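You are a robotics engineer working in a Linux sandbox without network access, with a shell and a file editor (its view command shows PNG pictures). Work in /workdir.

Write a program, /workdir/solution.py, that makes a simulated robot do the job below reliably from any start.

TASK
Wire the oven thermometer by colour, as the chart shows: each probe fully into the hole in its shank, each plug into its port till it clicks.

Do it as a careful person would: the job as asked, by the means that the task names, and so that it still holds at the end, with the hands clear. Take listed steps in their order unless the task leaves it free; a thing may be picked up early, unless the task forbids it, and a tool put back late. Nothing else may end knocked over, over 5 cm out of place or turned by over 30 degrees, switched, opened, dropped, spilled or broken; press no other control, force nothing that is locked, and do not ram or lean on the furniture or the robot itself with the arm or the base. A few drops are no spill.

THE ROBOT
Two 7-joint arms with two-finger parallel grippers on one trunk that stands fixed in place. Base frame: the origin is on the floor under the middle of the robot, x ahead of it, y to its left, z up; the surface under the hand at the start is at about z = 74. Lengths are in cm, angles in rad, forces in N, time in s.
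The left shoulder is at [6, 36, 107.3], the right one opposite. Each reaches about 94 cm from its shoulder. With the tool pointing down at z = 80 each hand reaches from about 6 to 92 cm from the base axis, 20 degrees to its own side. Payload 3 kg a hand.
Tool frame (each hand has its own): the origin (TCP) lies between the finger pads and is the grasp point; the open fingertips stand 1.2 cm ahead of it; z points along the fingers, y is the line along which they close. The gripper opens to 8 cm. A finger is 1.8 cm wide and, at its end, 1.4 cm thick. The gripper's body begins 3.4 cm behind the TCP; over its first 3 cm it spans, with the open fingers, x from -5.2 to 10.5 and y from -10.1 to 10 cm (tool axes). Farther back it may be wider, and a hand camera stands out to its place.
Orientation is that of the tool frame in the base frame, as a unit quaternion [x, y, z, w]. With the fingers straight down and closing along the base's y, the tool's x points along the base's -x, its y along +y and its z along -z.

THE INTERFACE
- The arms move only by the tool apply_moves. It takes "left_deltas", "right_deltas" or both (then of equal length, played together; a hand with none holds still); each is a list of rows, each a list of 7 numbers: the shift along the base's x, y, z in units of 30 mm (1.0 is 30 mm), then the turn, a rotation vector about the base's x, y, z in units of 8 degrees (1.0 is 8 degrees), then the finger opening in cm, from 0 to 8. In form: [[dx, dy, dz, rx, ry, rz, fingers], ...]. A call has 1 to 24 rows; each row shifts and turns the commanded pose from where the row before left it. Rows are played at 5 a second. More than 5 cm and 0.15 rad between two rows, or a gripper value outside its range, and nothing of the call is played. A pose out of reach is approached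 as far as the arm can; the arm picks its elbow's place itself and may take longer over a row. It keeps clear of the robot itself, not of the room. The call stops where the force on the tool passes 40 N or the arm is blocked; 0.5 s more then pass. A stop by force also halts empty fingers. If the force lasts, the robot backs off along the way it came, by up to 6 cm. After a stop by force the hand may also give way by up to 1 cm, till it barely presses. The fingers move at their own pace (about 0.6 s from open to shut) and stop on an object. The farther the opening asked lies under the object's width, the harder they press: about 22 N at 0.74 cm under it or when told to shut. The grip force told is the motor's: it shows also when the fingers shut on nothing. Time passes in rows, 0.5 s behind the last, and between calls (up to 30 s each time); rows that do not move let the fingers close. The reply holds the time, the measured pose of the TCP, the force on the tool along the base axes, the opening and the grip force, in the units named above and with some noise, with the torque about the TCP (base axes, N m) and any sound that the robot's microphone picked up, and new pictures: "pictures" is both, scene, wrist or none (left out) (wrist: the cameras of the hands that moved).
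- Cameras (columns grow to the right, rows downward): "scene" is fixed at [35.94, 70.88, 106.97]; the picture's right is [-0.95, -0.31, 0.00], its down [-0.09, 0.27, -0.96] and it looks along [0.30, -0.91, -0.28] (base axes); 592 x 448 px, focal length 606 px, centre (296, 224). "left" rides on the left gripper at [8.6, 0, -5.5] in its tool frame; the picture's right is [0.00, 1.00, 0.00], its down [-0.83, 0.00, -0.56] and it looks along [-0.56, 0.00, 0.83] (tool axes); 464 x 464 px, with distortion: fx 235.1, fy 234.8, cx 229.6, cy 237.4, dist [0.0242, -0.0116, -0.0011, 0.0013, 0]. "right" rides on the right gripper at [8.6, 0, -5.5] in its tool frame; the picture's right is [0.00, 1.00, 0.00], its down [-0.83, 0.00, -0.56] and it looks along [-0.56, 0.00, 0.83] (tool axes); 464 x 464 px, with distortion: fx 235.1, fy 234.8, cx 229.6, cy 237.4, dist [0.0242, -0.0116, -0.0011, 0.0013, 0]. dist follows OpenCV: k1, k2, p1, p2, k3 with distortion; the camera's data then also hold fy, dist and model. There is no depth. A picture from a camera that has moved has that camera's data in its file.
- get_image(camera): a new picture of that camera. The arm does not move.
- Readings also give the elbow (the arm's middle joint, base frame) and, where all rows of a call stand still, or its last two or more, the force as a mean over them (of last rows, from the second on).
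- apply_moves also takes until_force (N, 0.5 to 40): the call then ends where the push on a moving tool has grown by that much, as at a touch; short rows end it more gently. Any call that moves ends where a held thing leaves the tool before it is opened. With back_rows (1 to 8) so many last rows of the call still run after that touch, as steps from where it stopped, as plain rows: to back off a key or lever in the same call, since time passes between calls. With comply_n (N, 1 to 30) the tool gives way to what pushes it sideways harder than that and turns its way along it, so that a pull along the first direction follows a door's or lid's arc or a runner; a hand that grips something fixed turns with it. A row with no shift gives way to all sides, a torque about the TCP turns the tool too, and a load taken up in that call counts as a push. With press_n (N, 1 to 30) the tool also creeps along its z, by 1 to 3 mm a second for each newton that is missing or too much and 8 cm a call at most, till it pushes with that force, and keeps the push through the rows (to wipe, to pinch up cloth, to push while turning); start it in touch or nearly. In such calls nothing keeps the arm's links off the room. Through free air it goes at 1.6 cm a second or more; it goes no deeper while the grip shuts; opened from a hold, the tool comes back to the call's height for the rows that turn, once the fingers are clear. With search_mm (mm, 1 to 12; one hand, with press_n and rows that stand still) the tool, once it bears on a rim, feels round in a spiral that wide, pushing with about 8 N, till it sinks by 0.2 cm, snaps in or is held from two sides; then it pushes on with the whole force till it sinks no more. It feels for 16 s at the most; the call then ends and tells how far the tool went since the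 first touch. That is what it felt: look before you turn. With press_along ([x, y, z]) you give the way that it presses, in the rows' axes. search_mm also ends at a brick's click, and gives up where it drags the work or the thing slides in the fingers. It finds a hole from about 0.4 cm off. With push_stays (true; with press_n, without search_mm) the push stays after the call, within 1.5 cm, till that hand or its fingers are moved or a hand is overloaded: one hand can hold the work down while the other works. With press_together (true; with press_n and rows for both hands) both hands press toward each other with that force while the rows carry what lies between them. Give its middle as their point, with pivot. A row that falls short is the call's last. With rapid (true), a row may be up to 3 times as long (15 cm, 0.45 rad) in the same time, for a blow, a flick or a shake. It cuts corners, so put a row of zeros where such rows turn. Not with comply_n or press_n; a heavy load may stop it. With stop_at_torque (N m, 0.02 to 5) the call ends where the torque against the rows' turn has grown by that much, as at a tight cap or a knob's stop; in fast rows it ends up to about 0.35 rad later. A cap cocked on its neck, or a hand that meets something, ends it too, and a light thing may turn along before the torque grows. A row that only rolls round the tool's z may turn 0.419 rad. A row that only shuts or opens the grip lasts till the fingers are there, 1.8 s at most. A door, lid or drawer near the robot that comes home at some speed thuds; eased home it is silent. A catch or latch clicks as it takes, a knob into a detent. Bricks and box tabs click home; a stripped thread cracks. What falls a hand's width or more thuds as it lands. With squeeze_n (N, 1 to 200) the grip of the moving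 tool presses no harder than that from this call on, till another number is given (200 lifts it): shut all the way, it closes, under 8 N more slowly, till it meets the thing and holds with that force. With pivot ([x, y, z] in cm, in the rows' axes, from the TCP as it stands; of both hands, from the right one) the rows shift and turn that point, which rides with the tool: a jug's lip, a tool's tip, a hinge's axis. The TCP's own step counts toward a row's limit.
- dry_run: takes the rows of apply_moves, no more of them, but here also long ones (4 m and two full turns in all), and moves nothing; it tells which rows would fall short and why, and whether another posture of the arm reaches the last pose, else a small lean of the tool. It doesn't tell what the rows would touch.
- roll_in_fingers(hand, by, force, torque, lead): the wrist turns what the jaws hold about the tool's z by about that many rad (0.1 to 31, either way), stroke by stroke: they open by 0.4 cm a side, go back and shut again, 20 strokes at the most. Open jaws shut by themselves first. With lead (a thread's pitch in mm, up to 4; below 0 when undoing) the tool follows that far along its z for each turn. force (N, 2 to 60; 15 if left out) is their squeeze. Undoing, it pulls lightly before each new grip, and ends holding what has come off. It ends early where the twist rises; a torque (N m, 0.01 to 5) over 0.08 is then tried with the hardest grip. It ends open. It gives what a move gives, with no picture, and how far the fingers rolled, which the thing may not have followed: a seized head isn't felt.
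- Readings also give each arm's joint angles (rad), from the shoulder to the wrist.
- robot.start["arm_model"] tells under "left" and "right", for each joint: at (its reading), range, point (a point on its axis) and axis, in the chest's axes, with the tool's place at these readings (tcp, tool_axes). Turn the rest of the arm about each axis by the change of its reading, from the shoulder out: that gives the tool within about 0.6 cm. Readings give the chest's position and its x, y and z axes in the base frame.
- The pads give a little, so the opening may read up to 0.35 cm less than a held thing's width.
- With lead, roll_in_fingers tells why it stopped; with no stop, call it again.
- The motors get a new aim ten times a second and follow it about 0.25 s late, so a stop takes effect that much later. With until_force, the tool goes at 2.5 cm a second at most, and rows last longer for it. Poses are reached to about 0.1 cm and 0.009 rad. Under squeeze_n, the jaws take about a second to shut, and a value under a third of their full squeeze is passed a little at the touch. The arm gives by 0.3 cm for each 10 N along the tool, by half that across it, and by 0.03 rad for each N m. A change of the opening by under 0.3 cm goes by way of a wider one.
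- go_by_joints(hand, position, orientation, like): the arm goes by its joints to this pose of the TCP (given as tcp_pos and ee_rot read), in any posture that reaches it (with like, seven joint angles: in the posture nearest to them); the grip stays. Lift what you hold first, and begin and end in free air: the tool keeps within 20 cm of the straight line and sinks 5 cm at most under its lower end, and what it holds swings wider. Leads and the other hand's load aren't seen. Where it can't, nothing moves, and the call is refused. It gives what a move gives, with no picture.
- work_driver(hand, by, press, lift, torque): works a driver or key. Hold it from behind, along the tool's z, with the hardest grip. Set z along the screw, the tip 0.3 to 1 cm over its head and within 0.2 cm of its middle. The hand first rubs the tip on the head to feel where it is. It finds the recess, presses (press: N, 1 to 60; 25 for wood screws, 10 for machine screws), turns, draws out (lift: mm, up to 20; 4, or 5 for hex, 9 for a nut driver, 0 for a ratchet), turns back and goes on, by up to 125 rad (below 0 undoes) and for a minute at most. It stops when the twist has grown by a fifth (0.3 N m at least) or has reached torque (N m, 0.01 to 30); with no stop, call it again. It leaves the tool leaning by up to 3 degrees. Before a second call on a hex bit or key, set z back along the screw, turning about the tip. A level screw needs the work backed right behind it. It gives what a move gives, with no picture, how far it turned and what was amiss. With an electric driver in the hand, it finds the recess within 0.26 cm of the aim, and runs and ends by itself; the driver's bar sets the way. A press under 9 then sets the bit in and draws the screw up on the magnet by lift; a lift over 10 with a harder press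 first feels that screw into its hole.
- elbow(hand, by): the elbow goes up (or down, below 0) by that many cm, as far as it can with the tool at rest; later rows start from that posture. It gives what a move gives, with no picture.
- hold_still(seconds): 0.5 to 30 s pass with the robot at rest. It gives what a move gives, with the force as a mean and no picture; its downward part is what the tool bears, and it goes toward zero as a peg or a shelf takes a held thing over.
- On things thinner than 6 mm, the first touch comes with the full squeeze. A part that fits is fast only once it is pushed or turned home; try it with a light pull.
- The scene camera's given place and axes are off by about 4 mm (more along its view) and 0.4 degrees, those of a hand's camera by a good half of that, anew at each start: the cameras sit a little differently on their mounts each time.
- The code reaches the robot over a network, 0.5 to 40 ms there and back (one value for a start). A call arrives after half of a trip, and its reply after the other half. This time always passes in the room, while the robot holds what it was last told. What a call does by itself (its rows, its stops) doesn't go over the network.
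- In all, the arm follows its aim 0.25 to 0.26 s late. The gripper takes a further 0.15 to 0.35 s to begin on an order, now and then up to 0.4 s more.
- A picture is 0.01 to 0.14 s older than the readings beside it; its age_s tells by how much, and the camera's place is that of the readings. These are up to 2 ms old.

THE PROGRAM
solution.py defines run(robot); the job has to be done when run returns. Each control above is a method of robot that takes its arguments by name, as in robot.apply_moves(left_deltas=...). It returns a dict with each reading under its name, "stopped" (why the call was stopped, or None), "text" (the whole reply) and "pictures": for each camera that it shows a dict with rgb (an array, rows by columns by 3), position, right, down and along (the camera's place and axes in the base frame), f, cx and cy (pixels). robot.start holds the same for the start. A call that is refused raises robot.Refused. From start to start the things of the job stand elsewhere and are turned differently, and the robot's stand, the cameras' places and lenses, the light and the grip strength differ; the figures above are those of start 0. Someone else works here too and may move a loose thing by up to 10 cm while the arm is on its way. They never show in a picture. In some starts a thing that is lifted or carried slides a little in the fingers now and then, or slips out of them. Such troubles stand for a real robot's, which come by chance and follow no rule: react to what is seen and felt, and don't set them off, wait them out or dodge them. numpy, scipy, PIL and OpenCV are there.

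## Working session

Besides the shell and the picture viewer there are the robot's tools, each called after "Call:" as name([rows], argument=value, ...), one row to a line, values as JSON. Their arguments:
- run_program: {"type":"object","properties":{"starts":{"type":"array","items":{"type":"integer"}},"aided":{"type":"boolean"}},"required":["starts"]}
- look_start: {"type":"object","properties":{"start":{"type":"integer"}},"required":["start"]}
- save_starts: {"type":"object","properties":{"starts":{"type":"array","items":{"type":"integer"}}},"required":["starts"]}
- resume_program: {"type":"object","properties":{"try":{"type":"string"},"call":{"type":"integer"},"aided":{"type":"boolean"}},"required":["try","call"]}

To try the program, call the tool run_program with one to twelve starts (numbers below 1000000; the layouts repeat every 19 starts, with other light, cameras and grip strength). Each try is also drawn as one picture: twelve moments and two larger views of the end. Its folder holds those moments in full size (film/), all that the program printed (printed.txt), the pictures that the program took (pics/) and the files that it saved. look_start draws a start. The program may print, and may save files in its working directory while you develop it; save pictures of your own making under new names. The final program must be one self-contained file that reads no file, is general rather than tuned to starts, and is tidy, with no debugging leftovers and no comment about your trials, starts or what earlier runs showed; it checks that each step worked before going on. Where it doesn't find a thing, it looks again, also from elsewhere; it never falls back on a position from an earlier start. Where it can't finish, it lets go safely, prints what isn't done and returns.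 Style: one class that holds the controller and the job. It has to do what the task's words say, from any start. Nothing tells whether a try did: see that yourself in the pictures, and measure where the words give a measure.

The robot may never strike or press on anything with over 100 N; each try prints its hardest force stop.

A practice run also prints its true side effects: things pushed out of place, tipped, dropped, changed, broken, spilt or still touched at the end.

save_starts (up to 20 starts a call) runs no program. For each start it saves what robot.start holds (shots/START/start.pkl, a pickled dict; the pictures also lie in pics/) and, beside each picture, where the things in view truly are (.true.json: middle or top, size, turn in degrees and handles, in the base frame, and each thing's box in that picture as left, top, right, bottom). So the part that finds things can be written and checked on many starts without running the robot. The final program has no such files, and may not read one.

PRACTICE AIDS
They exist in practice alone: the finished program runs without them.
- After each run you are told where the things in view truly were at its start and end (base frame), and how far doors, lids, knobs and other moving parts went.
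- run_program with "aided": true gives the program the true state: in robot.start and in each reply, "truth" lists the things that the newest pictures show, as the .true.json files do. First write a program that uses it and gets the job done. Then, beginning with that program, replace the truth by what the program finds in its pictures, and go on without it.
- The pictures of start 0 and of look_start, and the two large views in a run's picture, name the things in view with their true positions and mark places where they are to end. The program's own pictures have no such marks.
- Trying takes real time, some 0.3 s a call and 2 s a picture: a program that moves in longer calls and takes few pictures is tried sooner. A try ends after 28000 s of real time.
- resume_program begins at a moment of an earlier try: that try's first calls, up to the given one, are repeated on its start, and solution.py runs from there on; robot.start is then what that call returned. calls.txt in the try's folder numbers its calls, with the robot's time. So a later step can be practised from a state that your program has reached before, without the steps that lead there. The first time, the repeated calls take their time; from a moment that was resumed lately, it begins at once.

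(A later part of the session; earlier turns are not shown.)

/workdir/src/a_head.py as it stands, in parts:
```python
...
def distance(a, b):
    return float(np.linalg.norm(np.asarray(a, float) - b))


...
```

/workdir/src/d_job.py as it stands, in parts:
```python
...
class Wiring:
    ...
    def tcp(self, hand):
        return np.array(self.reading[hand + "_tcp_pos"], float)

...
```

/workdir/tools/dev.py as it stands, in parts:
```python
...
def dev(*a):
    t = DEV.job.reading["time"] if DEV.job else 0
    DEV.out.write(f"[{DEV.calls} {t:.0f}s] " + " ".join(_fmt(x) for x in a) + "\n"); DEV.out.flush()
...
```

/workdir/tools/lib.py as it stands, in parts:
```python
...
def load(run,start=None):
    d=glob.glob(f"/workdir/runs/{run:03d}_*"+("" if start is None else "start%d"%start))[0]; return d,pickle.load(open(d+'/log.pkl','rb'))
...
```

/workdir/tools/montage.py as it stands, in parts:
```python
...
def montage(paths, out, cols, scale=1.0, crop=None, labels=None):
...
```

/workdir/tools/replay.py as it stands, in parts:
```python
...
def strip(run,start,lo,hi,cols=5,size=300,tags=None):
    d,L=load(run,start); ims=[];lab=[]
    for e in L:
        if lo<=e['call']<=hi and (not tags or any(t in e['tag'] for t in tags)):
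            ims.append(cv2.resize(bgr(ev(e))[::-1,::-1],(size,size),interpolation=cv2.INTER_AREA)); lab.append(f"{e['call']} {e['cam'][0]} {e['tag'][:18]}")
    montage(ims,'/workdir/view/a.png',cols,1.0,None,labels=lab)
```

Call:
run_program(starts=[240,241,242,243,244,245,246,248,250,251,252,253])

```text
start 240: the program ran to its end; ended at 788 s after 454 calls; force stops 0; side effects: none; picture: runs/041_start240/film.png
truly, at the start (base frame, cm): red probe lead middle [58.9, 29.8, 74.2]; red plug middle [44.4, 32.3, 74.6], turned 88.0 degrees; red probe middle [45.8, 28.2, 74.6], turned 88.0 degrees; yellow probe lead middle [71.9, 24.6, 74.2]; yellow plug middle [57.2, 25.7, 74.6], turned 93.0 degrees; yellow probe middle [59.0, 21.8, 74.6], turned 93.0 degrees; green probe lead middle [57.9, -5.7, 74.2]; green plug middle [45.1, 1.5, 74.6], turned 85.0 degrees; green probe middle [46.3, -2.6, 74.6], turned 85.0 degrees; blue probe lead middle [66.4, -13.9, 74.2]; blue plug middle [51.7, -14.9, 74.6], turned 121.0 degrees; blue probe middle [55.2, -17.4, 74.6], turned 121.0 degrees; red-tied lamb shank middle [74.3, 16.3, 77.2], turned 0.0 degrees; blue-tied lamb shank middle [74.3, -4.1, 77.2], turned 0.0 degrees; serving tray middle [70.5, -47.5, 75.2], turned -90.0 degrees; yellow-tied lamb shank middle [74.3, 9.5, 77.2], turned 0.0 degrees
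truly, at the end (base frame, cm): red probe lead middle [67.0, 18.0, 79.9]; red plug middle [59.7, 9.2, 78.3], turned 7.0 degrees; red probe middle [71.3, 16.9, 80.6], turned 100.0 degrees; yellow probe lead middle [67.9, 13.0, 80.5]; yellow plug middle [60.1, 6.2, 78.3], turned -3.0 degrees; yellow probe middle [73.2, 10.5, 83.0], turned 164.0 degrees; green probe lead middle [68.5, -0.2, 80.8]; green plug middle [60.5, 3.1, 78.3], turned 83.0 degrees; green probe middle [71.1, 2.6, 80.6], turned 94.0 degrees; blue probe lead middle [68.6, -5.7, 80.6]; blue plug middle [60.9, 0.0, 78.3], turned -149.0 degrees; blue probe middle [71.1, -4.2, 80.6], turned 67.0 degrees; red tomato half middle [58.5, 50.3, 75.7], turned 90.0 degrees; yellow tomato half middle [65.1, 50.3, 75.7], turned 90.0 degrees; green tea towel middle [43.8, -49.1, 76.0], its own corners [[44.5, -34.9, 74.1], [36.2, -48.7, 74.1], [53.4, -57.7, 74.1], [47.0, -41.0, 74.3]], 23% lying open; goat cheese round middle [71.8, 50.3, 75.7], turned -120.0 degrees
Not done: the yellow probe is in, but may not be fully home.

start 241: the program ran to its end; ended at 681 s after 401 calls; force stops 0; side effects: none; picture: runs/041_start241/film.png
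truly, at the start (base frame, cm): red probe lead middle [81.5, 22.8, 74.2]; red plug middle [71.0, 33.1, 74.6], turned 52.0 degrees; red probe middle [69.7, 29.0, 74.6], turned 51.0 degrees; yellow probe lead middle [70.3, 14.9, 76.0]; yellow plug middle [57.2, 20.1, 74.6], turned 73.0 degrees; yellow probe middle [57.6, 15.8, 74.6], turned 73.0 degrees; green probe lead middle [76.5, -17.3, 74.2]; green plug middle [63.8, -9.9, 74.6], turned 70.0 degrees; green probe middle [63.9, -14.2, 74.6], turned 70.0 degrees; blue probe lead middle [63.9, -33.7, 74.2]; blue plug middle [52.9, -23.9, 74.6], turned 55.0 degrees; blue probe middle [52.0, -28.1, 74.6], turned 55.0 degrees; oven thermometer middle [64.5, 3.2, 75.6], turned -88.0 degrees; green tea towel middle [48.8, -54.1, 76.0], its own corners [[49.5, -39.9, 74.1], [41.2, -53.7, 74.1], [58.4, -62.7, 74.1], [52.0, -46.0, 74.3]], 23% lying open; blue-tied lamb shank middle [79.3, -9.1, 77.2], turned 0.0 degrees; red-tied lamb shank middle [79.3, 11.3, 77.2], turned 0.0 degrees
truly, at the end (base frame, cm): red probe lead middle [75.5, 11.7, 81.4]; red plug middle [65.6, 8.0, 78.3], turned -92.0 degrees; red probe middle [76.2, 11.3, 80.6], turned 85.0 degrees; yellow probe lead middle [78.0, 6.7, 82.1]; yellow plug middle [65.7, 4.9, 78.3], turned -71.0 degrees; yellow probe middle [76.2, 4.5, 80.6], turned 113.0 degrees; green probe lead middle [74.1, -1.6, 81.0]; green plug middle [65.8, 1.8, 78.3], turned 61.0 degrees; green probe middle [76.2, -2.5, 80.6], turned 78.0 degrees; blue probe lead middle [74.3, -7.6, 80.6]; blue plug middle [66.0, -1.3, 78.3], turned 63.0 degrees; blue probe middle [76.2, -9.2, 80.6], turned 68.0 degrees; green tea towel middle [48.8, -54.1, 76.0], its own corners [[49.5, -39.9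, 74.1], [41.2, -53.7, 74.1], [58.4, -62.7, 74.1], [52.0, -46.0, 74.3]], 23% lying open; slate board middle [73.5, 48.7, 74.3], turned -90.0 degrees; goat cheese round middle [76.8, 45.3, 75.7], turned -120.0 degrees; blue-tied lamb shank middle [79.3, -9.1, 77.2], turned 0.0 degrees
Not done: the yellow plug is in, but may not be fully home.

start 242: the program ran to its end; ended at 785 s after 468 calls; force stops 0; side effects: none; picture: runs/041_start242/film.png
truly, at the start (base frame, cm): red probe lead middle [55.9, 20.6, 74.2]; red plug middle [44.9, 30.4, 74.6], turned 56.0 degrees; red probe middle [43.9, 26.2, 74.6], turned 56.0 degrees; yellow probe lead middle [63.8, 16.3, 74.3]; yellow plug middle [49.5, 18.2, 74.6], turned 82.0 degrees; yellow probe middle [50.6, 14.0, 74.6], turned 82.0 degrees; green probe lead middle [52.3, -12.2, 74.2]; green plug middle [39.0, -10.0, 74.6], turned 121.0 degrees; green probe middle [42.4, -12.6, 74.6], turned 121.0 degrees; blue probe lead middle [57.8, -30.9, 74.2]; blue plug middle [43.8, -26.4, 74.6], turned 79.0 degrees; blue probe middle [44.6, -30.6, 74.6], turned 79.0 degrees; blue-tied lamb shank middle [68.8, -11.3, 77.2], turned 2.0 degrees; red-tied lamb shank middle [68.2, 9.1, 77.2], turned 2.0 degrees; green-tied lamb shank middle [68.6, -4.5, 77.2], turned 2.0 degrees; yellow tomato half middle [60.1, 45.3, 75.7], turned 90.0 degrees
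truly, at the end (base frame, cm): red probe lead middle [60.8, 9.1, 79.3]; red plug middle [53.3, 4.3, 78.3], turned -152.0 degrees; red probe middle [65.0, 8.9, 80.6], turned 105.0 degrees; yellow probe lead middle [63.2, 8.2, 82.0]; yellow plug middle [53.9, 1.3, 78.3], turned -58.0 degrees; yellow probe middle [65.2, 2.1, 80.6], turned 115.0 degrees; green probe lead middle [62.5, -8.2, 81.9]; green plug middle [54.4, -1.8, 78.3], turned 152.0 degrees; green probe middle [65.5, -4.7, 80.6], turned 97.0 degrees; blue probe lead middle [63.4, -10.3, 80.9]; blue plug middle [55.0, -4.8, 78.3], turned 61.0 degrees; blue probe middle [65.5, -11.6, 80.6], turned 94.0 degrees; red tomato half middle [53.5, 45.3, 75.7], turned 90.0 degrees; yellow tomato half middle [60.1, 45.3, 75.7], turned 90.0 degrees; goat cheese round middle [66.8, 45.3, 75.7], turned -120.0 degrees; slate board middle [63.5, 48.7, 74.3], turned -90.0 degrees
Done: all four probes and plugs are in.

start 243: the program ran to its end; ended at 857 s after 475 calls; force stops 0; side effects: none; picture: runs/041_start243/film.png
truly, at the start (base frame, cm): red probe lead middle [58.1, 36.6, 74.2]; red plug middle [45.9, 44.7, 74.6], turned 64.0 degrees; red probe middle [45.5, 40.4, 74.6], turned 64.0 degrees; yellow probe lead middle [52.4, 15.7, 75.4]; yellow plug middle [40.8, 23.8, 74.6], turned 63.0 degrees; yellow probe middle [40.4, 19.5, 74.6], turned 63.0 degrees; green probe lead middle [53.7, -15.3, 74.3]; green plug middle [41.9, -6.4, 74.6], turned 62.0 degrees; green probe middle [41.4, -10.7, 74.6], turned 62.0 degrees; blue probe lead middle [54.8, -12.6, 74.3]; blue plug middle [41.3, -18.7, 74.6], turned 122.0 degrees; blue probe middle [44.9, -21.2, 74.6], turned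 118.0 degrees; red tomato half middle [53.5, 55.3, 75.7], turned 90.0 degrees; yellow tomato half middle [60.1, 55.3, 75.7], turned 90.0 degrees; goat cheese round middle [66.8, 55.3, 75.7], turned -120.0 degrees; yellow tomato half middle [53.5, 62.1, 75.7], turned 90.0 degrees
truly, at the end (base frame, cm): red probe lead middle [64.0, 24.2, 80.2]; red plug middle [56.1, 15.0, 78.3], turned -62.0 degrees; red probe middle [66.8, 21.8, 80.6], turned 102.0 degrees; yellow probe lead middle [64.5, 16.9, 83.5]; yellow plug middle [55.8, 11.9, 78.4], turned -62.0 degrees; yellow probe middle [67.2, 15.7, 80.6], turned 102.0 degrees; green probe lead middle [58.5, 10.8, 82.4]; green plug middle [55.5, 8.8, 78.3], turned 150.0 degrees; green probe middle [64.8, 7.2, 80.6], turned -176.0 degrees; blue probe lead middle [64.4, -1.2, 79.9]; blue plug middle [55.2, 5.7, 78.3], turned -29.0 degrees; blue probe middle [67.0, 1.2, 80.6], turned 78.0 degrees; red tomato half middle [53.5, 55.3, 75.7], turned 90.0 degrees; yellow tomato half middle [60.1, 55.3, 75.7], turned 90.0 degrees; goat cheese round middle [66.8, 55.3, 75.7], turned -120.0 degrees; slate board middle [63.5, 58.7, 74.3], turned -90.0 degrees
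Done: all four probes and plugs are in.

start 244: the program ran to its end; ended at 1502 s after 844 calls; force stops 0; side effects: yellow probe is still touched; picture: runs/041_start244/film.png
truly, at the start (base frame, cm): red probe lead middle [80.2, 36.5, 74.2]; red plug middle [66.5, 30.9, 74.6], turned 120.0 degrees; red probe middle [69.9, 28.3, 74.6], turned 118.0 degrees; yellow probe lead middle [63.0, 23.0, 74.2]; yellow plug middle [48.6, 20.1, 74.6], turned 109.0 degrees; yellow probe middle [51.4, 16.8, 74.6], turned 109.0 degrees; green probe lead middle [69.0, -23.5, 74.3]; green plug middle [58.6, -13.0, 74.6], turned 52.0 degrees; green probe middle [57.4, -17.1, 74.6], turned 52.0 degrees; blue probe lead middle [73.5, -25.4, 74.3]; blue plug middle [59.2, -28.7, 74.6], turned 111.0 degrees; blue probe middle [62.0, -31.9, 74.6], turned 110.0 degrees; red tomato half middle [58.5, 45.3, 75.7], turned 90.0 degrees; oven thermometer middle [58.5, 0.8, 75.6], turned -88.0 degrees; yellow tomato half middle [65.1, 45.3, 75.7], turned 90.0 degrees; red-tied lamb shank middle [75.5, 10.0, 77.2], turned -3.0 degrees
truly, at the end (base frame, cm): red probe lead middle [71.1, 12.2, 80.1]; red plug middle [60.0, 5.5, 78.3], turned 53.0 degrees; red probe middle [72.3, 10.3, 80.6], turned 81.0 degrees; yellow probe lead middle [53.2, 14.2, 83.4]; yellow plug middle [43.5, 14.8, 74.6], turned 141.0 degrees; yellow probe middle [59.2, 10.1, 88.2], turned -162.0 degrees; green probe lead middle [66.8, -6.4, 80.1]; green plug middle [60.3, -0.7, 78.3], turned 151.0 degrees; green probe middle [71.7, -3.4, 80.6], turned 7.0 degrees; blue probe lead middle [68.1, -10.3, 80.2]; blue plug middle [60.4, -3.8, 78.3], turned -24.0 degrees; blue probe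 middle [71.3, -10.2, 80.6], turned 108.0 degrees; yellow-tied lamb shank middle [63.5, 9.1, 77.6], turned -53.0 degrees; oven thermometer middle [58.5, 0.7, 75.6], turned -87.0 degrees; red-tied lamb shank middle [75.4, 9.8, 77.2], turned -10.0 degrees; green-tied lamb shank middle [74.8, -3.6, 77.2], turned -5.0 degrees
ows}, **options)
                   ~~~~~~~~~~~~~~~~~~~~~~^^^^^^^^^^^^^^^^^^^^^^^^^^^^^^^^^^^^^^^
  File "solution.py", line 1671, in call
    if DEV.job.reading['time'] > CAP: raise RuntimeError('time cap')
                                      ^^^^^^^^^^^^^^^^^^^^^^^^^^^^^^
RuntimeError: time cap

start 245: the program ran to its end; ended at 662 s after 397 calls; force stops 0; side effects: none; picture: runs/041_start245/film.png
truly, at the start (base frame, cm): red probe lead middle [84.1, 33.5, 74.2]; red plug middle [69.7, 34.6, 74.6], turned 86.0 degrees; red probe middle [71.0, 30.5, 74.6], turned 86.0 degrees; yellow probe lead middle [61.3, 23.8, 74.2]; yellow plug middle [48.7, 28.6, 74.6], turned 57.0 degrees; yellow probe middle [47.9, 24.4, 74.6], turned 56.0 degrees; green probe lead middle [68.3, -11.0, 74.2]; green plug middle [53.9, -8.1, 74.6], turned 86.0 degrees; green probe middle [55.2, -12.2, 74.6], turned 86.0 degrees; blue probe lead middle [60.4, -21.4, 74.2]; blue plug middle [45.8, -18.9, 74.6], turned 87.0 degrees; blue probe middle [47.3, -22.9, 74.6], turned 87.0 degrees; blue-tied lamb shank middle [74.0, -3.4, 77.2], turned -1.0 degrees; red tomato half middle [58.5, 50.3, 75.7], turned 90.0 degrees; yellow tomato half middle [65.1, 50.3, 75.7], turned 90.0 degrees; green-tied lamb shank middle [74.1, 3.4, 77.2], turned -1.0 degrees
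truly, at the end (base frame, cm): red probe lead middle [69.6, 18.6, 80.2]; red plug middle [59.2, 11.9, 78.3], turned -62.0 degrees; red probe middle [71.1, 17.0, 80.6], turned 85.0 degrees; yellow probe lead middle [65.6, 12.7, 80.1]; yellow plug middle [59.1, 8.8, 78.3], turned -65.0 degrees; yellow probe middle [70.9, 10.0, 80.6], turned 112.0 degrees; green probe lead middle [68.9, -1.7, 82.1]; green plug middle [59.0, 5.7, 78.3], turned 64.0 degrees; green probe middle [71.0, 3.3, 80.6], turned 92.0 degrees; blue probe lead middle [67.0, -4.2, 79.7]; blue plug middle [59.0, 2.6, 78.3], turned -29.0 degrees; blue probe middle [70.8, -3.6, 80.6], turned 67.0 degrees; yellow tomato half middle [65.1, 50.3, 75.7], turned 90.0 degrees; goat cheese round middle [71.8, 50.3, 75.7], turned -120.0 degrees; slate board middle [68.5, 53.7, 74.3], turned -90.0 degrees; green tea towel middle [43.8, -49.1, 76.0], its own corners [[44.5, -34.9, 74.1], [36.2, -48.8, 74.1], [53.3, -57.8, 74.1], [47.0, -41.0, 74.3]], 23% lying open
Done: all four probes and plugs are in.

start 246: the program ran to its end; ended at 588 s after 344 calls; force stops 0; side effects: none; picture: runs/041_start246/film.png
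truly, at the start (base frame, cm): red probe lead middle [81.2, 33.5, 74.2]; red plug middle [66.5, 31.6, 74.6], turned 105.0 degrees; red probe middle [69.1, 28.1, 74.6], turned 105.0 degrees; yellow probe lead middle [60.0, 16.8, 74.2]; yellow plug middle [45.6, 16.0, 74.6], turned 93.0 degrees; yellow probe middle [47.5, 12.1, 74.6], turned 93.0 degrees; green probe lead middle [59.1, -26.9, 74.3]; green plug middle [49.2, -15.9, 74.6], turned 52.0 degrees; green probe middle [48.1, -20.1, 74.6], turned 55.0 degrees; blue probe lead middle [63.6, -31.8, 74.3]; blue plug middle [49.7, -26.8, 74.6], turned 70.0 degrees; blue probe middle [50.4, -31.0, 74.6], turned 78.0 degrees; red tomato half middle [58.5, 45.3, 75.7], turned 90.0 degrees; blue-tied lamb shank middle [72.8, -10.7, 77.2], turned -1.0 degrees; yellow tomato half middle [65.1, 45.3, 75.7], turned 90.0 degrees; red-tied lamb shank middle [73.0, 9.7, 77.2], turned -1.0 degrees
truly, at the end (base frame, cm): red probe lead middle [67.8, 8.5, 80.8]; red plug middle [59.3, 1.5, 78.3], turned -64.0 degrees; red probe middle [69.9, 9.6, 80.6], turned 103.0 degrees; yellow probe lead middle [67.2, 1.8, 80.6]; yellow plug middle [58.5, -1.5, 78.3], turned -149.0 degrees; yellow probe middle [69.9, 2.8, 80.6], turned 111.0 degrees; green probe lead middle [66.4, -7.4, 83.1]; green plug middle [57.7, -4.4, 78.4], turned 153.0 degrees; green probe middle [69.8, -3.9, 80.6], turned 93.0 degrees; blue probe lead middle [65.8, -12.4, 80.5]; blue plug middle [56.9, -7.5, 78.3], turned -30.0 degrees; blue probe middle [69.7, -10.8, 80.6], turned 67.0 degrees; green tea towel middle [43.8, -54.1, 76.0], its own corners [[44.5, -39.9, 74.1], [36.2, -53.7, 74.1], [53.4, -62.7, 74.1], [47.0, -46.0, 74.3]], 23% lying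 open; yellow tomato half middle [65.1, 45.3, 75.7], turned 90.0 degrees; goat cheese round middle [71.8, 45.3, 75.7], turned -120.0 degrees; slate board middle [68.5, 48.7, 74.3], turned -90.0 degrees
Done: all four probes and plugs are in.

start 248: the program ran to its end; ended at 744 s after 445 calls; force stops 0; side effects: none; picture: runs/041_start248/film.png
truly, at the start (base frame, cm): red probe lead middle [75.6, 33.9, 74.2]; red plug middle [61.8, 39.2, 74.6], turned 77.0 degrees; red probe middle [62.5, 34.9, 74.6], turned 77.0 degrees; yellow probe lead middle [78.1, 24.6, 74.2]; yellow plug middle [64.7, 29.6, 74.6], turned 67.0 degrees; yellow probe middle [64.7, 25.3, 74.6], turned 67.0 degrees; green probe lead middle [62.6, 2.4, 75.5]; green plug middle [51.7, -6.2, 74.6], turned 129.0 degrees; green probe middle [55.4, -8.3, 74.6], turned 129.0 degrees; blue probe lead middle [76.3, -16.8, 74.2]; blue plug middle [62.0, -20.3, 74.6], turned 111.0 degrees; blue probe middle [64.9, -23.5, 74.6], turned 111.0 degrees; blue-tied lamb shank middle [78.7, -3.6, 77.2], turned -1.0 degrees; oven thermometer middle [62.7, 7.5, 75.6], turned -84.0 degrees; green-tied lamb shank middle [78.8, 3.2, 77.2], turned -1.0 degrees; red-tied lamb shank middle [79.0, 16.8, 77.2], turned -1.0 degrees
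truly, at the end (base frame, cm): red probe lead middle [73.3, 19.7, 80.3]; red plug middle [63.9, 12.3, 78.3], turned -153.0 degrees; red probe middle [75.6, 16.7, 80.6], turned 92.0 degrees; yellow probe lead middle [72.6, 10.9, 84.2]; yellow plug middle [64.2, 9.2, 78.5], turned -142.0 degrees; yellow probe middle [75.8, 10.0, 80.6], turned 136.0 degrees; green probe lead middle [67.9, 8.0, 82.3]; green plug middle [64.5, 6.1, 78.3], turned 153.0 degrees; green probe middle [75.7, 3.2, 80.6], turned 94.0 degrees; blue probe lead middle [74.1, -5.4, 80.2]; blue plug middle [64.8, 3.0, 78.3], turned 86.0 degrees; blue probe middle [75.6, -3.6, 80.6], turned 60.0 degrees; red tomato half middle [63.5, 50.3, 75.7], turned 90.0 degrees; yellow tomato half middle [70.1, 50.3, 75.7], turned 90.0 degrees; green tea towel middle [48.8, -49.1, 76.0], its own corners [[49.5, -34.9, 74.1], [41.2, -48.8, 74.1], [58.3, -57.8, 74.1], [52.0, -41.0, 74.3]], 23% lying open; slate board middle [73.5, 53.7, 74.3], turned -90.0 degrees
Done: all four probes and plugs are in.

start 250: the program ran to its end; ended at 856 s after 515 calls; force stops 0; side effects: none; picture: runs/041_start250/film.png
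truly, at the start (base frame, cm): red probe lead middle [68.5, 28.4, 74.3]; red plug middle [55.9, 36.1, 74.6], turned 66.0 degrees; red probe middle [55.9, 31.6, 74.6], turned 70.0 degrees; yellow probe lead middle [59.4, 24.2, 74.3]; yellow plug middle [44.9, 21.9, 74.6], turned 105.0 degrees; yellow probe middle [47.5, 18.5, 74.6], turned 106.0 degrees; green probe lead middle [64.2, -4.0, 77.5]; green plug middle [52.1, -10.5, 74.6], turned 126.0 degrees; green probe middle [55.7, -12.8, 74.6], turned 126.0 degrees; blue probe lead middle [58.7, -22.9, 74.2]; blue plug middle [44.4, -26.5, 74.6], turned 111.0 degrees; blue probe middle [47.3, -29.6, 74.6], turned 111.0 degrees; blue-tied lamb shank middle [73.7, -10.5, 77.2], turned -5.0 degrees; oven thermometer middle [58.1, 1.0, 75.6], turned -85.0 degrees; serving tray middle [70.5, -52.5, 75.2], turned -90.0 degrees; green-tied lamb shank middle [74.2, -3.7, 77.2], turned -5.0 degrees
truly, at the end (base frame, cm): red probe lead middle [64.4, 7.4, 79.8]; red plug middle [59.4, 5.8, 78.3], turned -123.0 degrees; red probe middle [72.0, 10.1, 80.6], turned 40.0 degrees; yellow probe lead middle [69.1, 5.7, 80.0]; yellow plug middle [59.7, 2.7, 78.3], turned 120.0 degrees; yellow probe middle [71.6, 3.3, 80.6], turned 108.0 degrees; green probe lead middle [68.5, 0.8, 81.4]; green plug middle [60.0, -0.4, 78.3], turned 143.0 degrees; green probe middle [71.1, -3.6, 80.6], turned 91.0 degrees; blue probe lead middle [68.5, -12.1, 79.9]; blue plug middle [60.2, -3.5, 78.3], turned 58.0 degrees; blue probe middle [70.6, -10.3, 80.6], turned 65.0 degrees; red tomato half middle [58.5, 45.3, 75.7], turned 90.0 degrees; yellow tomato half middle [65.1, 45.3, 75.7], turned 90.0 degrees; red tomato half middle [65.1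, 52.1, 75.7], turned 90.0 degrees; goat cheese round middle [71.8, 45.3, 75.7], turned -120.0 degrees
Done: all four probes and plugs are in.

start 251: the program ran to its end; ended at 839 s after 511 calls; force stops 0; side effects: none; picture: runs/041_start251/film.png
truly, at the start (base frame, cm): red probe lead middle [73.7, 31.7, 74.2]; red plug middle [59.1, 32.3, 74.6], turned 92.0 degrees; red probe middle [61.0, 28.4, 74.6], turned 108.0 degrees; yellow probe lead middle [64.8, 23.5, 74.2]; yellow plug middle [51.0, 18.5, 74.6], turned 118.0 degrees; yellow probe middle [54.2, 15.7, 74.6], turned 118.0 degrees; green probe lead middle [55.2, -20.3, 74.2]; green plug middle [43.1, -11.9, 74.6], turned 62.0 degrees; green probe middle [42.7, -16.1, 74.6], turned 62.0 degrees; blue probe lead middle [55.4, -35.1, 74.2]; blue plug middle [42.5, -27.9, 74.6], turned 68.0 degrees; blue probe middle [42.5, -32.2, 74.6], turned 68.0 degrees; red tomato half middle [53.5, 45.3, 75.7], turned 90.0 degrees; yellow tomato half middle [60.1, 45.3, 75.7], turned 90.0 degrees; blue-tied lamb shank middle [69.3, -9.1, 77.2], turned 0.0 degrees; goat cheese round middle [66.8, 45.3, 75.7], turned -120.0 degrees
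truly, at the end (base frame, cm): red probe lead middle [64.8, 12.1, 80.7]; red plug middle [56.4, 3.0, 78.3], turned -34.0 degrees; red probe middle [66.1, 11.2, 80.6], turned 85.0 degrees; yellow probe lead middle [61.1, 8.1, 80.0]; yellow plug middle [56.4, -0.1, 78.3], turned -63.0 degrees; yellow probe middle [66.0, 4.7, 80.6], turned 167.0 degrees; green probe lead middle [64.3, -8.1, 84.3]; green plug middle [56.4, -3.2, 78.3], turned 58.0 degrees; green probe middle [66.2, -2.4, 80.6], turned 94.0 degrees; blue probe lead middle [65.9, -11.6, 80.0]; blue plug middle [56.4, -6.3, 78.3], turned -26.0 degrees; blue probe middle [66.2, -9.2, 80.6], turned 69.0 degrees; yellow tomato half middle [60.1, 45.3, 75.7], turned 90.0 degrees; goat cheese round middle [66.8, 45.3, 75.7], turned -120.0 degrees; slate board middle [63.5, 48.7, 74.3], turned -90.0 degrees; green tea towel middle [38.8, -54.1, 76.0], its own corners [[39.5, -39.9, 74.1], [31.2, -53.8, 74.1], [48.3, -62.8, 74.1], [42.0, -46.0, 74.3]], 23% lying open
Done: all four probes and plugs are in.

start 252: the program ran to its end; ended at 771 s after 451 calls; force stops 0; side effects: raw shank red tipped; picture: runs/041_start252/film.png
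truly, at the start (base frame, cm): red probe lead middle [69.0, 34.6, 74.2]; red plug middle [54.3, 32.4, 74.6], turned 122.0 degrees; red probe middle [57.8, 29.8, 74.6], turned 122.0 degrees; yellow probe lead middle [61.5, 19.4, 74.2]; yellow plug middle [48.7, 24.5, 74.6], turned 59.0 degrees; yellow probe middle [48.1, 20.2, 74.6], turned 59.0 degrees; green probe lead middle [64.7, -19.2, 74.3]; green plug middle [50.2, -16.1, 74.6], turned 89.0 degrees; green probe middle [51.8, -20.2, 74.6], turned 89.0 degrees; blue probe lead middle [63.7, -20.9, 74.3]; blue plug middle [50.6, -27.0, 74.6], turned 109.0 degrees; blue probe middle [53.6, -29.6, 74.6], turned 123.0 degrees; red tomato half middle [53.5, 45.3, 75.7], turned 90.0 degrees; red-tied lamb shank middle [69.4, 12.1, 77.2], turned 1.0 degrees; yellow tomato half middle [60.1, 45.3, 75.7], turned 90.0 degrees; oven thermometer middle [54.4, -0.4, 75.6], turned -86.0 degrees
truly, at the end (base frame, cm): red probe lead middle [64.9, 14.8, 79.9]; red plug middle [55.9, 4.3, 78.3], turned 28.0 degrees; red probe middle [63.9, 16.1, 78.6], turned 135.0 degrees; yellow probe lead middle [63.0, 9.2, 81.0]; yellow plug middle [56.1, 1.2, 78.3], turned 58.0 degrees; yellow probe middle [66.8, 5.7, 80.6], turned 110.0 degrees; green probe lead middle [65.9, -8.4, 81.7]; green plug middle [56.3, -1.9, 78.3], turned 57.0 degrees; green probe middle [66.3, -1.8, 80.6], turned 4.0 degrees; blue probe lead middle [66.3, -10.9, 80.6]; blue plug middle [56.5, -5.0, 78.3], turned 153.0 degrees; blue probe middle [66.6, -8.5, 80.6], turned 82.0 degrees; red tomato half middle [53.5, 45.3, 75.7], turned 90.0 degrees; yellow tomato half middle [60.1, 45.3, 75.7], turned 90.0 degrees; goat cheese round middle [66.8,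 45.3, 75.7], turned -120.0 degrees; yellow tomato half middle [53.5, 52.1, 75.7], turned 90.0 degrees
Not done: the red probe snapped home, but was not seen standing at the end.

start 253: the program ran to its end; ended at 617 s after 363 calls; force stops 0; side effects: none; picture: runs/041_start253/film.png
truly, at the start (base frame, cm): red probe lead middle [67.9, 28.3, 74.2]; red plug middle [53.2, 26.0, 74.6], turned 120.0 degrees; red probe middle [56.6, 23.2, 74.6], turned 120.0 degrees; yellow probe lead middle [64.3, 9.2, 74.2]; yellow plug middle [51.6, 9.8, 74.6], turned 68.0 degrees; yellow probe middle [51.6, 5.5, 74.6], turned 68.0 degrees; green probe lead middle [65.2, -27.9, 74.4]; green plug middle [51.9, -22.7, 74.6], turned 71.0 degrees; green probe middle [52.1, -27.0, 74.6], turned 71.0 degrees; blue probe lead middle [75.2, -29.3, 74.2]; blue plug middle [61.1, -27.4, 74.6], turned 122.0 degrees; blue probe middle [64.6, -30.0, 74.6], turned 122.0 degrees; red tomato half middle [63.5, 40.3, 75.7], turned 90.0 degrees; yellow tomato half middle [70.1, 40.3, 75.7], turned 90.0 degrees; yellow tomato half middle [63.5, 47.1, 75.7], turned 90.0 degrees; goat cheese round middle [76.8, 40.3, 75.7], turned -120.0 degrees
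truly, at the end (base frame, cm): red probe lead middle [73.8, 9.1, 80.2]; red plug middle [65.0, 0.4, 78.3], turned -149.0 degrees; red probe middle [78.2, 8.3, 80.4], turned 115.0 degrees; yellow probe lead middle [73.3, 4.6, 79.9]; yellow plug middle [65.0, -2.8, 78.3], turned 33.0 degrees; yellow probe middle [80.5, -0.4, 80.6], turned 113.0 degrees; green probe lead middle [74.0, -11.9, 80.7]; green plug middle [64.9, -5.8, 78.3], turned 62.0 degrees; green probe middle [76.5, -8.8, 80.6], turned 5.0 degrees; blue probe lead middle [72.4, -17.6, 80.4]; blue plug middle [64.8, -9.0, 78.3], turned 151.0 degrees; blue probe middle [76.3, -15.5, 80.6], turned 67.0 degrees; red tomato half middle [63.5, 40.3, 75.7], turned 90.0 degrees; yellow tomato half middle [70.1, 40.3, 75.7], turned 90.0 degrees; green tea towel middle [48.8, -59.1, 76.0], its own corners [[49.5, -44.9, 74.1], [41.2, -58.7, 74.1], [58.4, -67.7, 74.1], [52.0, -51.0, 74.3]], 23% lying open; yellow tomato half middle [63.5, 47.1, 75.7], turned 90.0 degrees
Done: all four probes and plugs are in.
```

```bash
cd /workdir; cat > /tmp/w/b.py <<'E'
import glob,re,sys
for d in sorted(glob.glob(f'/workdir/runs/{int(sys.argv[1]):03d}_*')):
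    seq=[];print('==',d.split('start')[1])
    for l in open(d+'/dev.txt'):
        w=l.split()
        if len(w)<4: continue
        if w[2]=='below': seq.append('B'+w[3])
        if w[2]=='slack': seq.append('S'+w[3]+('' if float(w[4])>.4 else 'x'))
        if w[2]=='watch': seq.append('W')
        if w[2]=='met':
            n=re.findall(r'-?\d+\.?\d*',l.split('] ',1)[-1]); seq.append('m'+n[2])
        if w[2] in('searched',): seq.append('SEARCH')
        if w[2]=='RESULT':
            if w[4]=='probe': print('  ',w[0][1:],w[3],' '.join(seq),'' if w[-1]=='True' else w[-2:])
            seq=[]
E
python /tmp/w/b.py 41
```

```text
== 240
   69 red W m0.25 W m1.35 B0.00 
   106 yellow W ['False', 'False']
   187 yellow W m0.13 W m0.28 W m1.22 B0.19 S9 m1.28 B0.13 S14 m1.02 ['True', 'False']
   237 blue W m1.29 B0.00 
   279 green W m1.34 B0.00 
== 241
   100 red W m1.36 B0.10 S9 m1.26 B0.11 S14 m1.37 
   147 yellow W m1.26 B0.11 S9 m1.33 B0.12 S14 m1.46 
   208 blue W m0.03 W m1.28 B0.04 
   280 green W m1.33 B0.30 S9 m1.35 B0.27 S14 m1.30 
== 242
   58 red W m1.42 B0.00 
   106 yellow W m1.29 B0.00 
   218 blue W m0.03 W m0.02 W m1.30 B0.18 S9 m1.30 B0.21 S14 m0.04 W m1.29 B0.19 S9 m0.11 ['False', 'False']
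   302 blue W m1.31 B0.17 S9 m0.03 W m1.36 B0.16 S9 m1.37 B0.10 S14 m1.37 
   344 green W m1.27 B0.00 
== 243
   73 red W m1.29 B0.12 S9 m1.40 B0.11 S14 m1.25 
   138 yellow W m1.40 B0.16 S9 m1.33 B0.15 S14 m1.27 
   172 blue W m1.38 B0.00 
   267 green W m1.34 B0.19 S9 m1.39 B0.19 S14 m1.30 W W m-0.16 W m-0.07 W m-0.14 SEARCH ['False', 'False']
   310 green W m1.11 B0.00 
== 244
   68 red W m1.32 B0.00 
   126 yellow W m1.31 B0.12 S9 m1.12 B0.11 S14 m1.27 W ['False', 'False']
   214 yellow W W m1.40 B0.00 W m1.34 B0.00 W m1.51 B0.00 W m1.35 B0.00 ['False', 'False']
   389 yellow W m1.36 B0.00 W m1.37 B0.00 W m1.38 B0.00 W m1.44 B0.00 ['False', 'False']
   423 blue W m1.26 B0.00 
   465 green W m1.38 B0.00 
   691 yellow W m1.40 B0.00 W m1.43 B0.00 W m1.33 B0.00 W m1.41 B0.00 ['False', 'False']
   780 yellow W m1.45 B0.00 W m1.43 B0.00 W m1.39 B0.00 W m1.34 B0.00 ['False', 'False']
== 245
   70 red W m1.22 B0.00 
   172 yellow W m0.04 W m1.28 B0.10 S9 m1.30 B0.11 S14 m0.05 W m0.05 W m1.40 B0.11 S9 m1.43 B0.10 S14 m1.37 
   218 blue W m1.25 B0.03 
   259 green W m1.31 B0.00 
== 246
   84 red W m0.08 W m1.27 B0.00 
   126 yellow W m1.37 B0.00 
   180 blue W m1.38 B0.00 
   208 green W m1.31 B0.00 
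== 248
   100 red W m1.37 B0.10 S9 m0.08 W m1.37 B0.10 S9 m1.27 B0.10 S14 m1.19 
   163 yellow W m0.08 W m1.30 B0.01 
   265 blue W m0.02 W m1.31 B0.18 S9 m0.22 W m0.12 W m0.15 SEARCH 
   295 green W m1.37 B0.00 
== 250
   73 red W ['False', 'False']
   188 red W m1.24 B0.16 S9 m0.18 W m-0.02 W m1.39 B0.15 S9 m0.13 W m1.38 B0.18 S9 m1.38 B0.27 S14 m0.17 ['False', 'False']
   236 red W m0.20 W m1.47 B0.00 
   278 yellow W m1.30 B0.00 
   311 blue W m1.35 B0.03 
   363 green W m0.02 W m1.39 B0.00 
== 251
   108 red W m1.37 B0.12 S9 m0.24 W m1.29 B0.11 S9 m1.37 B0.10 S14 m1.35 
   199 yellow W m0.06 W m0.20 W m0.09 W m1.32 B0.14 S9 m0.17 ['False', 'False']
   299 yellow W m0.06 W m1.31 B0.14 S9 m1.37 B0.14 S14 m0.19 W m0.05 W m1.31 B0.15 S9 m1.35 B0.15 S14 m1.40 
   353 blue W m1.29 B0.00 
   383 green W m1.35 B0.00 
== 252
   86 red W m0.20 W m1.34 B0.00 
   173 yellow W m1.32 B0.18 S9 m0.03 W m1.34 B0.19 S9 m-0.04 W m0.19 W m0.54 SEARCH ['False', 'False']
   220 yellow W m1.28 B0.17 S9 m1.32 B0.17 S14 m1.35 
   266 blue W m1.33 B0.00 
   296 green W m1.41 B0.00 
== 253
   58 red W m1.24 B0.05 
   137 yellow W m1.25 B0.13 S9 m0.16 W m1.33 B0.14 S9 m1.29 B0.00 
   170 blue W m1.31 B0.00 
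   225 green W m0.13 W m1.28 B0.00 
```

```bash
cd /workdir && cat > /tmp/w/c.py <<'E'
import sys; A=sys.argv[1:]
exec(open('/workdir/tools/replay.py').read())
import glob
ims=[];lab=[]
for d in sorted(glob.glob(f'/workdir/runs/{int(A[0]):03d}_*')):
  s=int(d.split('start')[1]); d,L=load(int(A[0]),s)
  B={int(l.split()[0][1:]):l.split()[3] for l in open(d+'/dev.txt') if ' below ' in l}
  seen=set()
  for e in L:
    if 'take_up' not in e['tag']: continue
    v=ev(e); c=min(e['holes'],key=lambda c:distance(e['holes'][c][:2],v.tcp[:2]))
    if c in seen: continue
    seen.add(c)
    im=bgr(v)[::-1,::-1][150:300,165:305]
    ims.append(np.ascontiguousarray(im)); lab.append(f"{s}{c[0]} {B.get(e['call'])}")
montage(ims,'/workdir/view/a.png',10,1.1,None,labels=lab)
E
python /tmp/w/c.py 41
```

```text
(no output)
```

View /workdir/view/a.png

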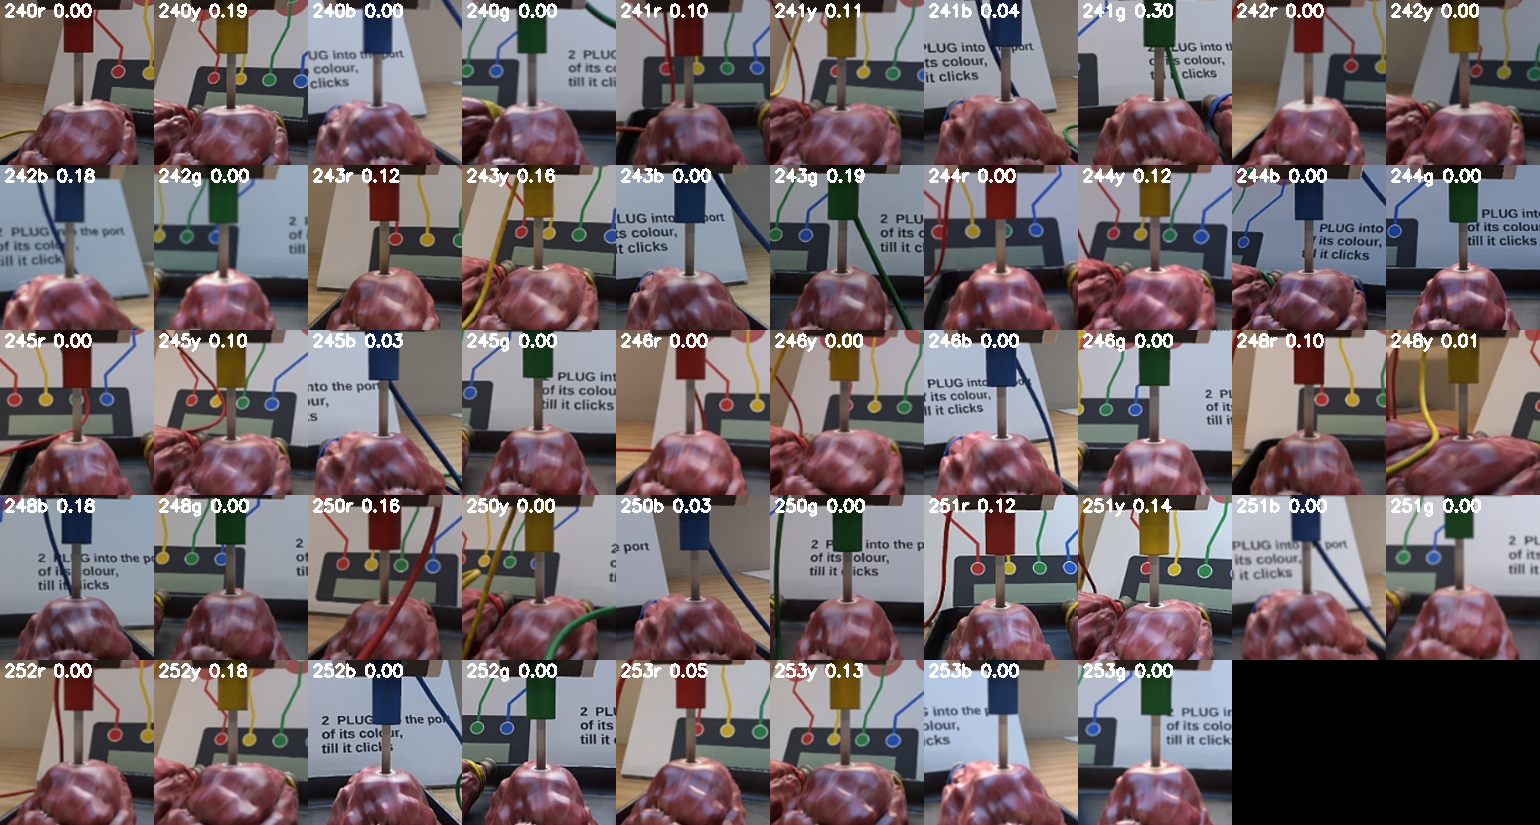

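```bash
cd /workdir && echo 240; sed -n '/^\[16[0-9]/p;/^\[17[0-9]/p;/^\[18[0-9]/p' runs/041_start240/dev.txt | cut -c1-130; echo 244; sed -n '/^\[9[0-9] /p;/^\[1[0-2][0-9] /p' runs/041_start244/dev.txt | cut -c1-130; echo 243; sed -n '/^\[2[0-6][0-9] /p' runs/041_start243/dev.txt | grep -v "trace\|watch\|carry" | cut -c1-130
```

```text
240
[164 283s] aimed [-0.02  0.    0.28]
[165 286s] met [ 0.01 -0.  ] 1.28 [0.3 0.2 0. ]
[166 286s] below 0.13
[166 286s] slack 14 0.80
[173 295s] aimed [0.01 0.13 0.3 ]
[174 299s] met [0.04 0.05] 1.02 [-0.2  0.3  1.1]
[175 300s] pushed [0.09 0.03] 1.08 False [-0.8  0.4  1.9]
[176 303s] pushed [0.13 0.05] 1.17 False [-0.6  1.   1.6]
[177 305s] pushed [0.18 0.09] 1.29 False [0.  0.7 3.5]
[178 306s] ease [0.4 0.7 3.8]
[180 307s] ease [0.7 0.4 0.6]
[184 313s] regripped [ 0.   -0.01 -2.3 ] False [ 0.2 -0.1  0.4]
[185 314s] ease [-0.3 -0.1 -0.5]
[187 317s] RESULT yellow probe True False
[188 321s] posture left (1.82 0.57 -1.92 2.41 0.63 1.04 -0.50)
244
[92 166s] aimed [0.02 0.03 0.19]
[93 168s] met [-0.03 -0.03] 1.31 [-1.8  0.3  1.3]
[94 169s] below 0.12
[94 169s] slack 9 0.80
[101 177s] aimed [-0.07 -0.07  0.27]
[102 180s] met [-0.02 -0.08] 1.12 [-1.7  1.5  3.1]
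[103 180s] below 0.11
[103 180s] slack 14 0.80
[110 189s] aimed [ 0.04 -0.08  0.25]
[111 192s] met [ 0.02 -0.06] 1.27 [-0.1  0.  -1.1]
[112 196s] pushed [ 0.02 -0.08] 4.55 False [ 0.3 -0.1 -0.5]
[114 198s] carry 16.86 19.14 0
[117 200s] watch 29 78 4.56
[120 208s] fitheld (0.70 0.52 -16.89 [ 1.97 -0.12  0.33] )
[120 208s] held 0.70 29.74 3.11 1.16
[126 221s] RESULT yellow probe False False
[128 226s] uncover yellow ()
243
[201 352s] aimed [-0.01  0.02  0.27]
[202 355s] met [-0.07  0.05] 1.39 [-0.5 -0.4  1.3]
[203 356s] below 0.19
[203 356s] slack 14 0.80
[210 365s] aimed [0.05 0.03 0.36]
[211 368s] met [ 0.16 -0.08] 1.30 [2.3 0.1 2.9]
[212 371s] pushed [0.03 0.03] 4.71 False [ 0.1  1.7 -0.6]
[220 384s] fitheld (0.68 0.60 -0.03 [ 0.23 -0.09  0.07] )
[220 384s] held 0.68 45.36 2.90 1.12
[220 384s] socket 0.17 [-1.13 -0.49  0.  ]
[220 384s] socket 0.20 [-0.85 -1.2   0.  ]
[220 384s] socket 0.17 [-1.13 -0.49  0.  ]
[229 402s] fitheld (0.78 0.63 -3.34 [ 0.22 -0.02  0.06] )
[229 402s] held 0.78 42.28 2.92 1.13
[229 402s] socket 0.79 [0.14 0.04 0.  ]
[233 407s] aimed [0.03 0.   0.29]
[234 408s] met [ 0.15 -0.02] -0.16 [-0.4  0.2  1.1]
[242 420s] fitheld (0.78 0.67 0.02 [-0.01 -0.02 -0.08] )
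[242 420s] held 0.78 42.28 3.00 1.13
[242 420s] socket 0.80 [0.01 0.01 0.  ]
[246 425s] aimed [ 0.   -0.03  0.32]
[247 427s] met [0.05 0.05] -0.07 [-0.3  0.3  1. ]
[255 439s] fitheld (0.77 0.69 -0.41 [0.01 0.   0.04] )
[255 439s] held 0.77 42.20 2.96 1.13
[255 439s] socket 0.82 [-0.01 -0.01  0.  ]
[258 442s] aimed [-0.01  0.02  0.2 ]
[259 444s] met [0.04 0.05] -0.14 [-0.5  0.   0.9]
[260 461s] searched [0.53 0.47] 0.31 False [ 0.9 -1.3  6.5]
[267 475s] RESULT green probe False False
[269 480s] uncover green ()
```

```bash
cd /workdir && sed -n '/^\[1[2-9][0-9] /p;/^\[2[0-1][0-9] /p' runs/041_start244/dev.txt | grep -v "trace\|watch\|carry\|crowding \[\?[0-9. ]*\] \[" | cut -c1-130 | head -50; cat > /tmp/w/a.py <<'E'
exec(open('/workdir/tools/replay.py').read())
strip(41,244,84,200,6,270)
E
python /tmp/w/a.py
```

```text
[120 208s] fitheld (0.70 0.52 -16.89 [ 1.97 -0.12  0.33] )
[120 208s] held 0.70 29.74 3.11 1.16
[126 221s] RESULT yellow probe False False
[128 226s] uncover yellow ()
[132 234s] found yellow probe 0 0.97 [46.87 25.33 74.63] -25.70  crowding [0. 0. 0. 0.] flat True handy True
[137 240s] took 1.26 0.98 [ 1.43 -0.04  2.77] [0.71 0.01 0.71] 
[146 258s] fitheld (0.60 0.48 1.18 [-0.19 -0.    0.06] )
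[146 258s] held 0.60 45.70 2.90 1.26
[146 258s] socket 0.18 [-0.51 -0.36  0.  ]
[146 258s] socket 0.25 [0.16 0.64 0.  ]
[146 258s] socket 0.18 [-0.51 -0.36  0.  ]
[156 280s] fitheld (0.70 0.67 0.25 [-0.01  0.   -0.06] )
[156 280s] held 0.70 45.73 2.96 1.26
[156 280s] socket 0.56 [-0.87 -0.01  0.  ]
[156 280s] socket 0.32 [1.04 0.09 0.  ]
[156 280s] socket 0.56 [-0.87 -0.01  0.  ]
[159 283s] aimed [0.02 0.01 0.22]
[160 286s] met [ 0.01 -0.1 ] 1.40 [ 0.4 -0.1 -0.2]
[161 287s] below 0.00
[162 291s] pushed [-0.02 -0.05] 4.65 False [ 0.3  1.  -0.5]
[170 305s] fitheld (0.69 0.65 0.19 [ 0.03 -0.07  0.11] )
[170 305s] held 0.69 45.76 2.85 1.26
[170 305s] socket 0.53 [-0.01  0.12  0.  ]
[170 305s] socket 0.27 [0.37 0.55 0.  ]
[170 305s] socket 0.53 [-0.01  0.12  0.  ]
[173 308s] aimed [-0.01  0.03  0.33]
[174 311s] met [-0.16 -0.04] 1.34 [ 0.6 -0.5 -0.7]
[175 312s] below 0.00
[176 316s] pushed [-0.07 -0.06] 4.55 False [-0.3  0.4 -0.3]
[184 330s] fitheld (0.70 0.66 0.01 [ 0.04  0.06 -0.02] )
[184 330s] held 0.70 45.76 2.87 1.26
[184 330s] socket 0.54 [-0.07  0.07  0.  ]
[184 330s] socket 0.26 [ 0.35 -0.06  0.  ]
[184 330s] socket 0.54 [-0.07  0.07  0.  ]
[188 334s] aimed [-0.04  0.    0.36]
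[189 337s] met [-0.05  0.04] 1.51 [-0.1  0.7  0.3]
[190 338s] below 0.00
[191 341s] pushed [-0.03  0.03] 4.37 False [-1.5 -0.6 -0.9]
[192 342s] pushed [-0.01 -0.01] 4.54 False [ 0.7 -1.4  0. ]
[200 356s] fitheld (0.70 0.64 -0.23 [-0.07 -0.09 -0.01] )
[200 356s] held 0.70 45.74 2.88 1.26
[200 356s] socket 0.54 [-0.01  0.04  0.  ]
[200 356s] socket 0.29 [0.36 0.2  0.  ]
[200 356s] socket 0.54 [-0.01  0.04  0.  ]
[204 360s] aimed [ 0.01 -0.02  0.28]
[205 363s] met [-0.05 -0.04] 1.35 [0.2 0.3 0.3]
[206 364s] below 0.00
[207 368s] pushed [-0.   -0.02] 4.52 False [ 0.   0.9 -1.4]
[214 382s] RESULT yellow probe False False
[216 386s] uncover yellow ()
```

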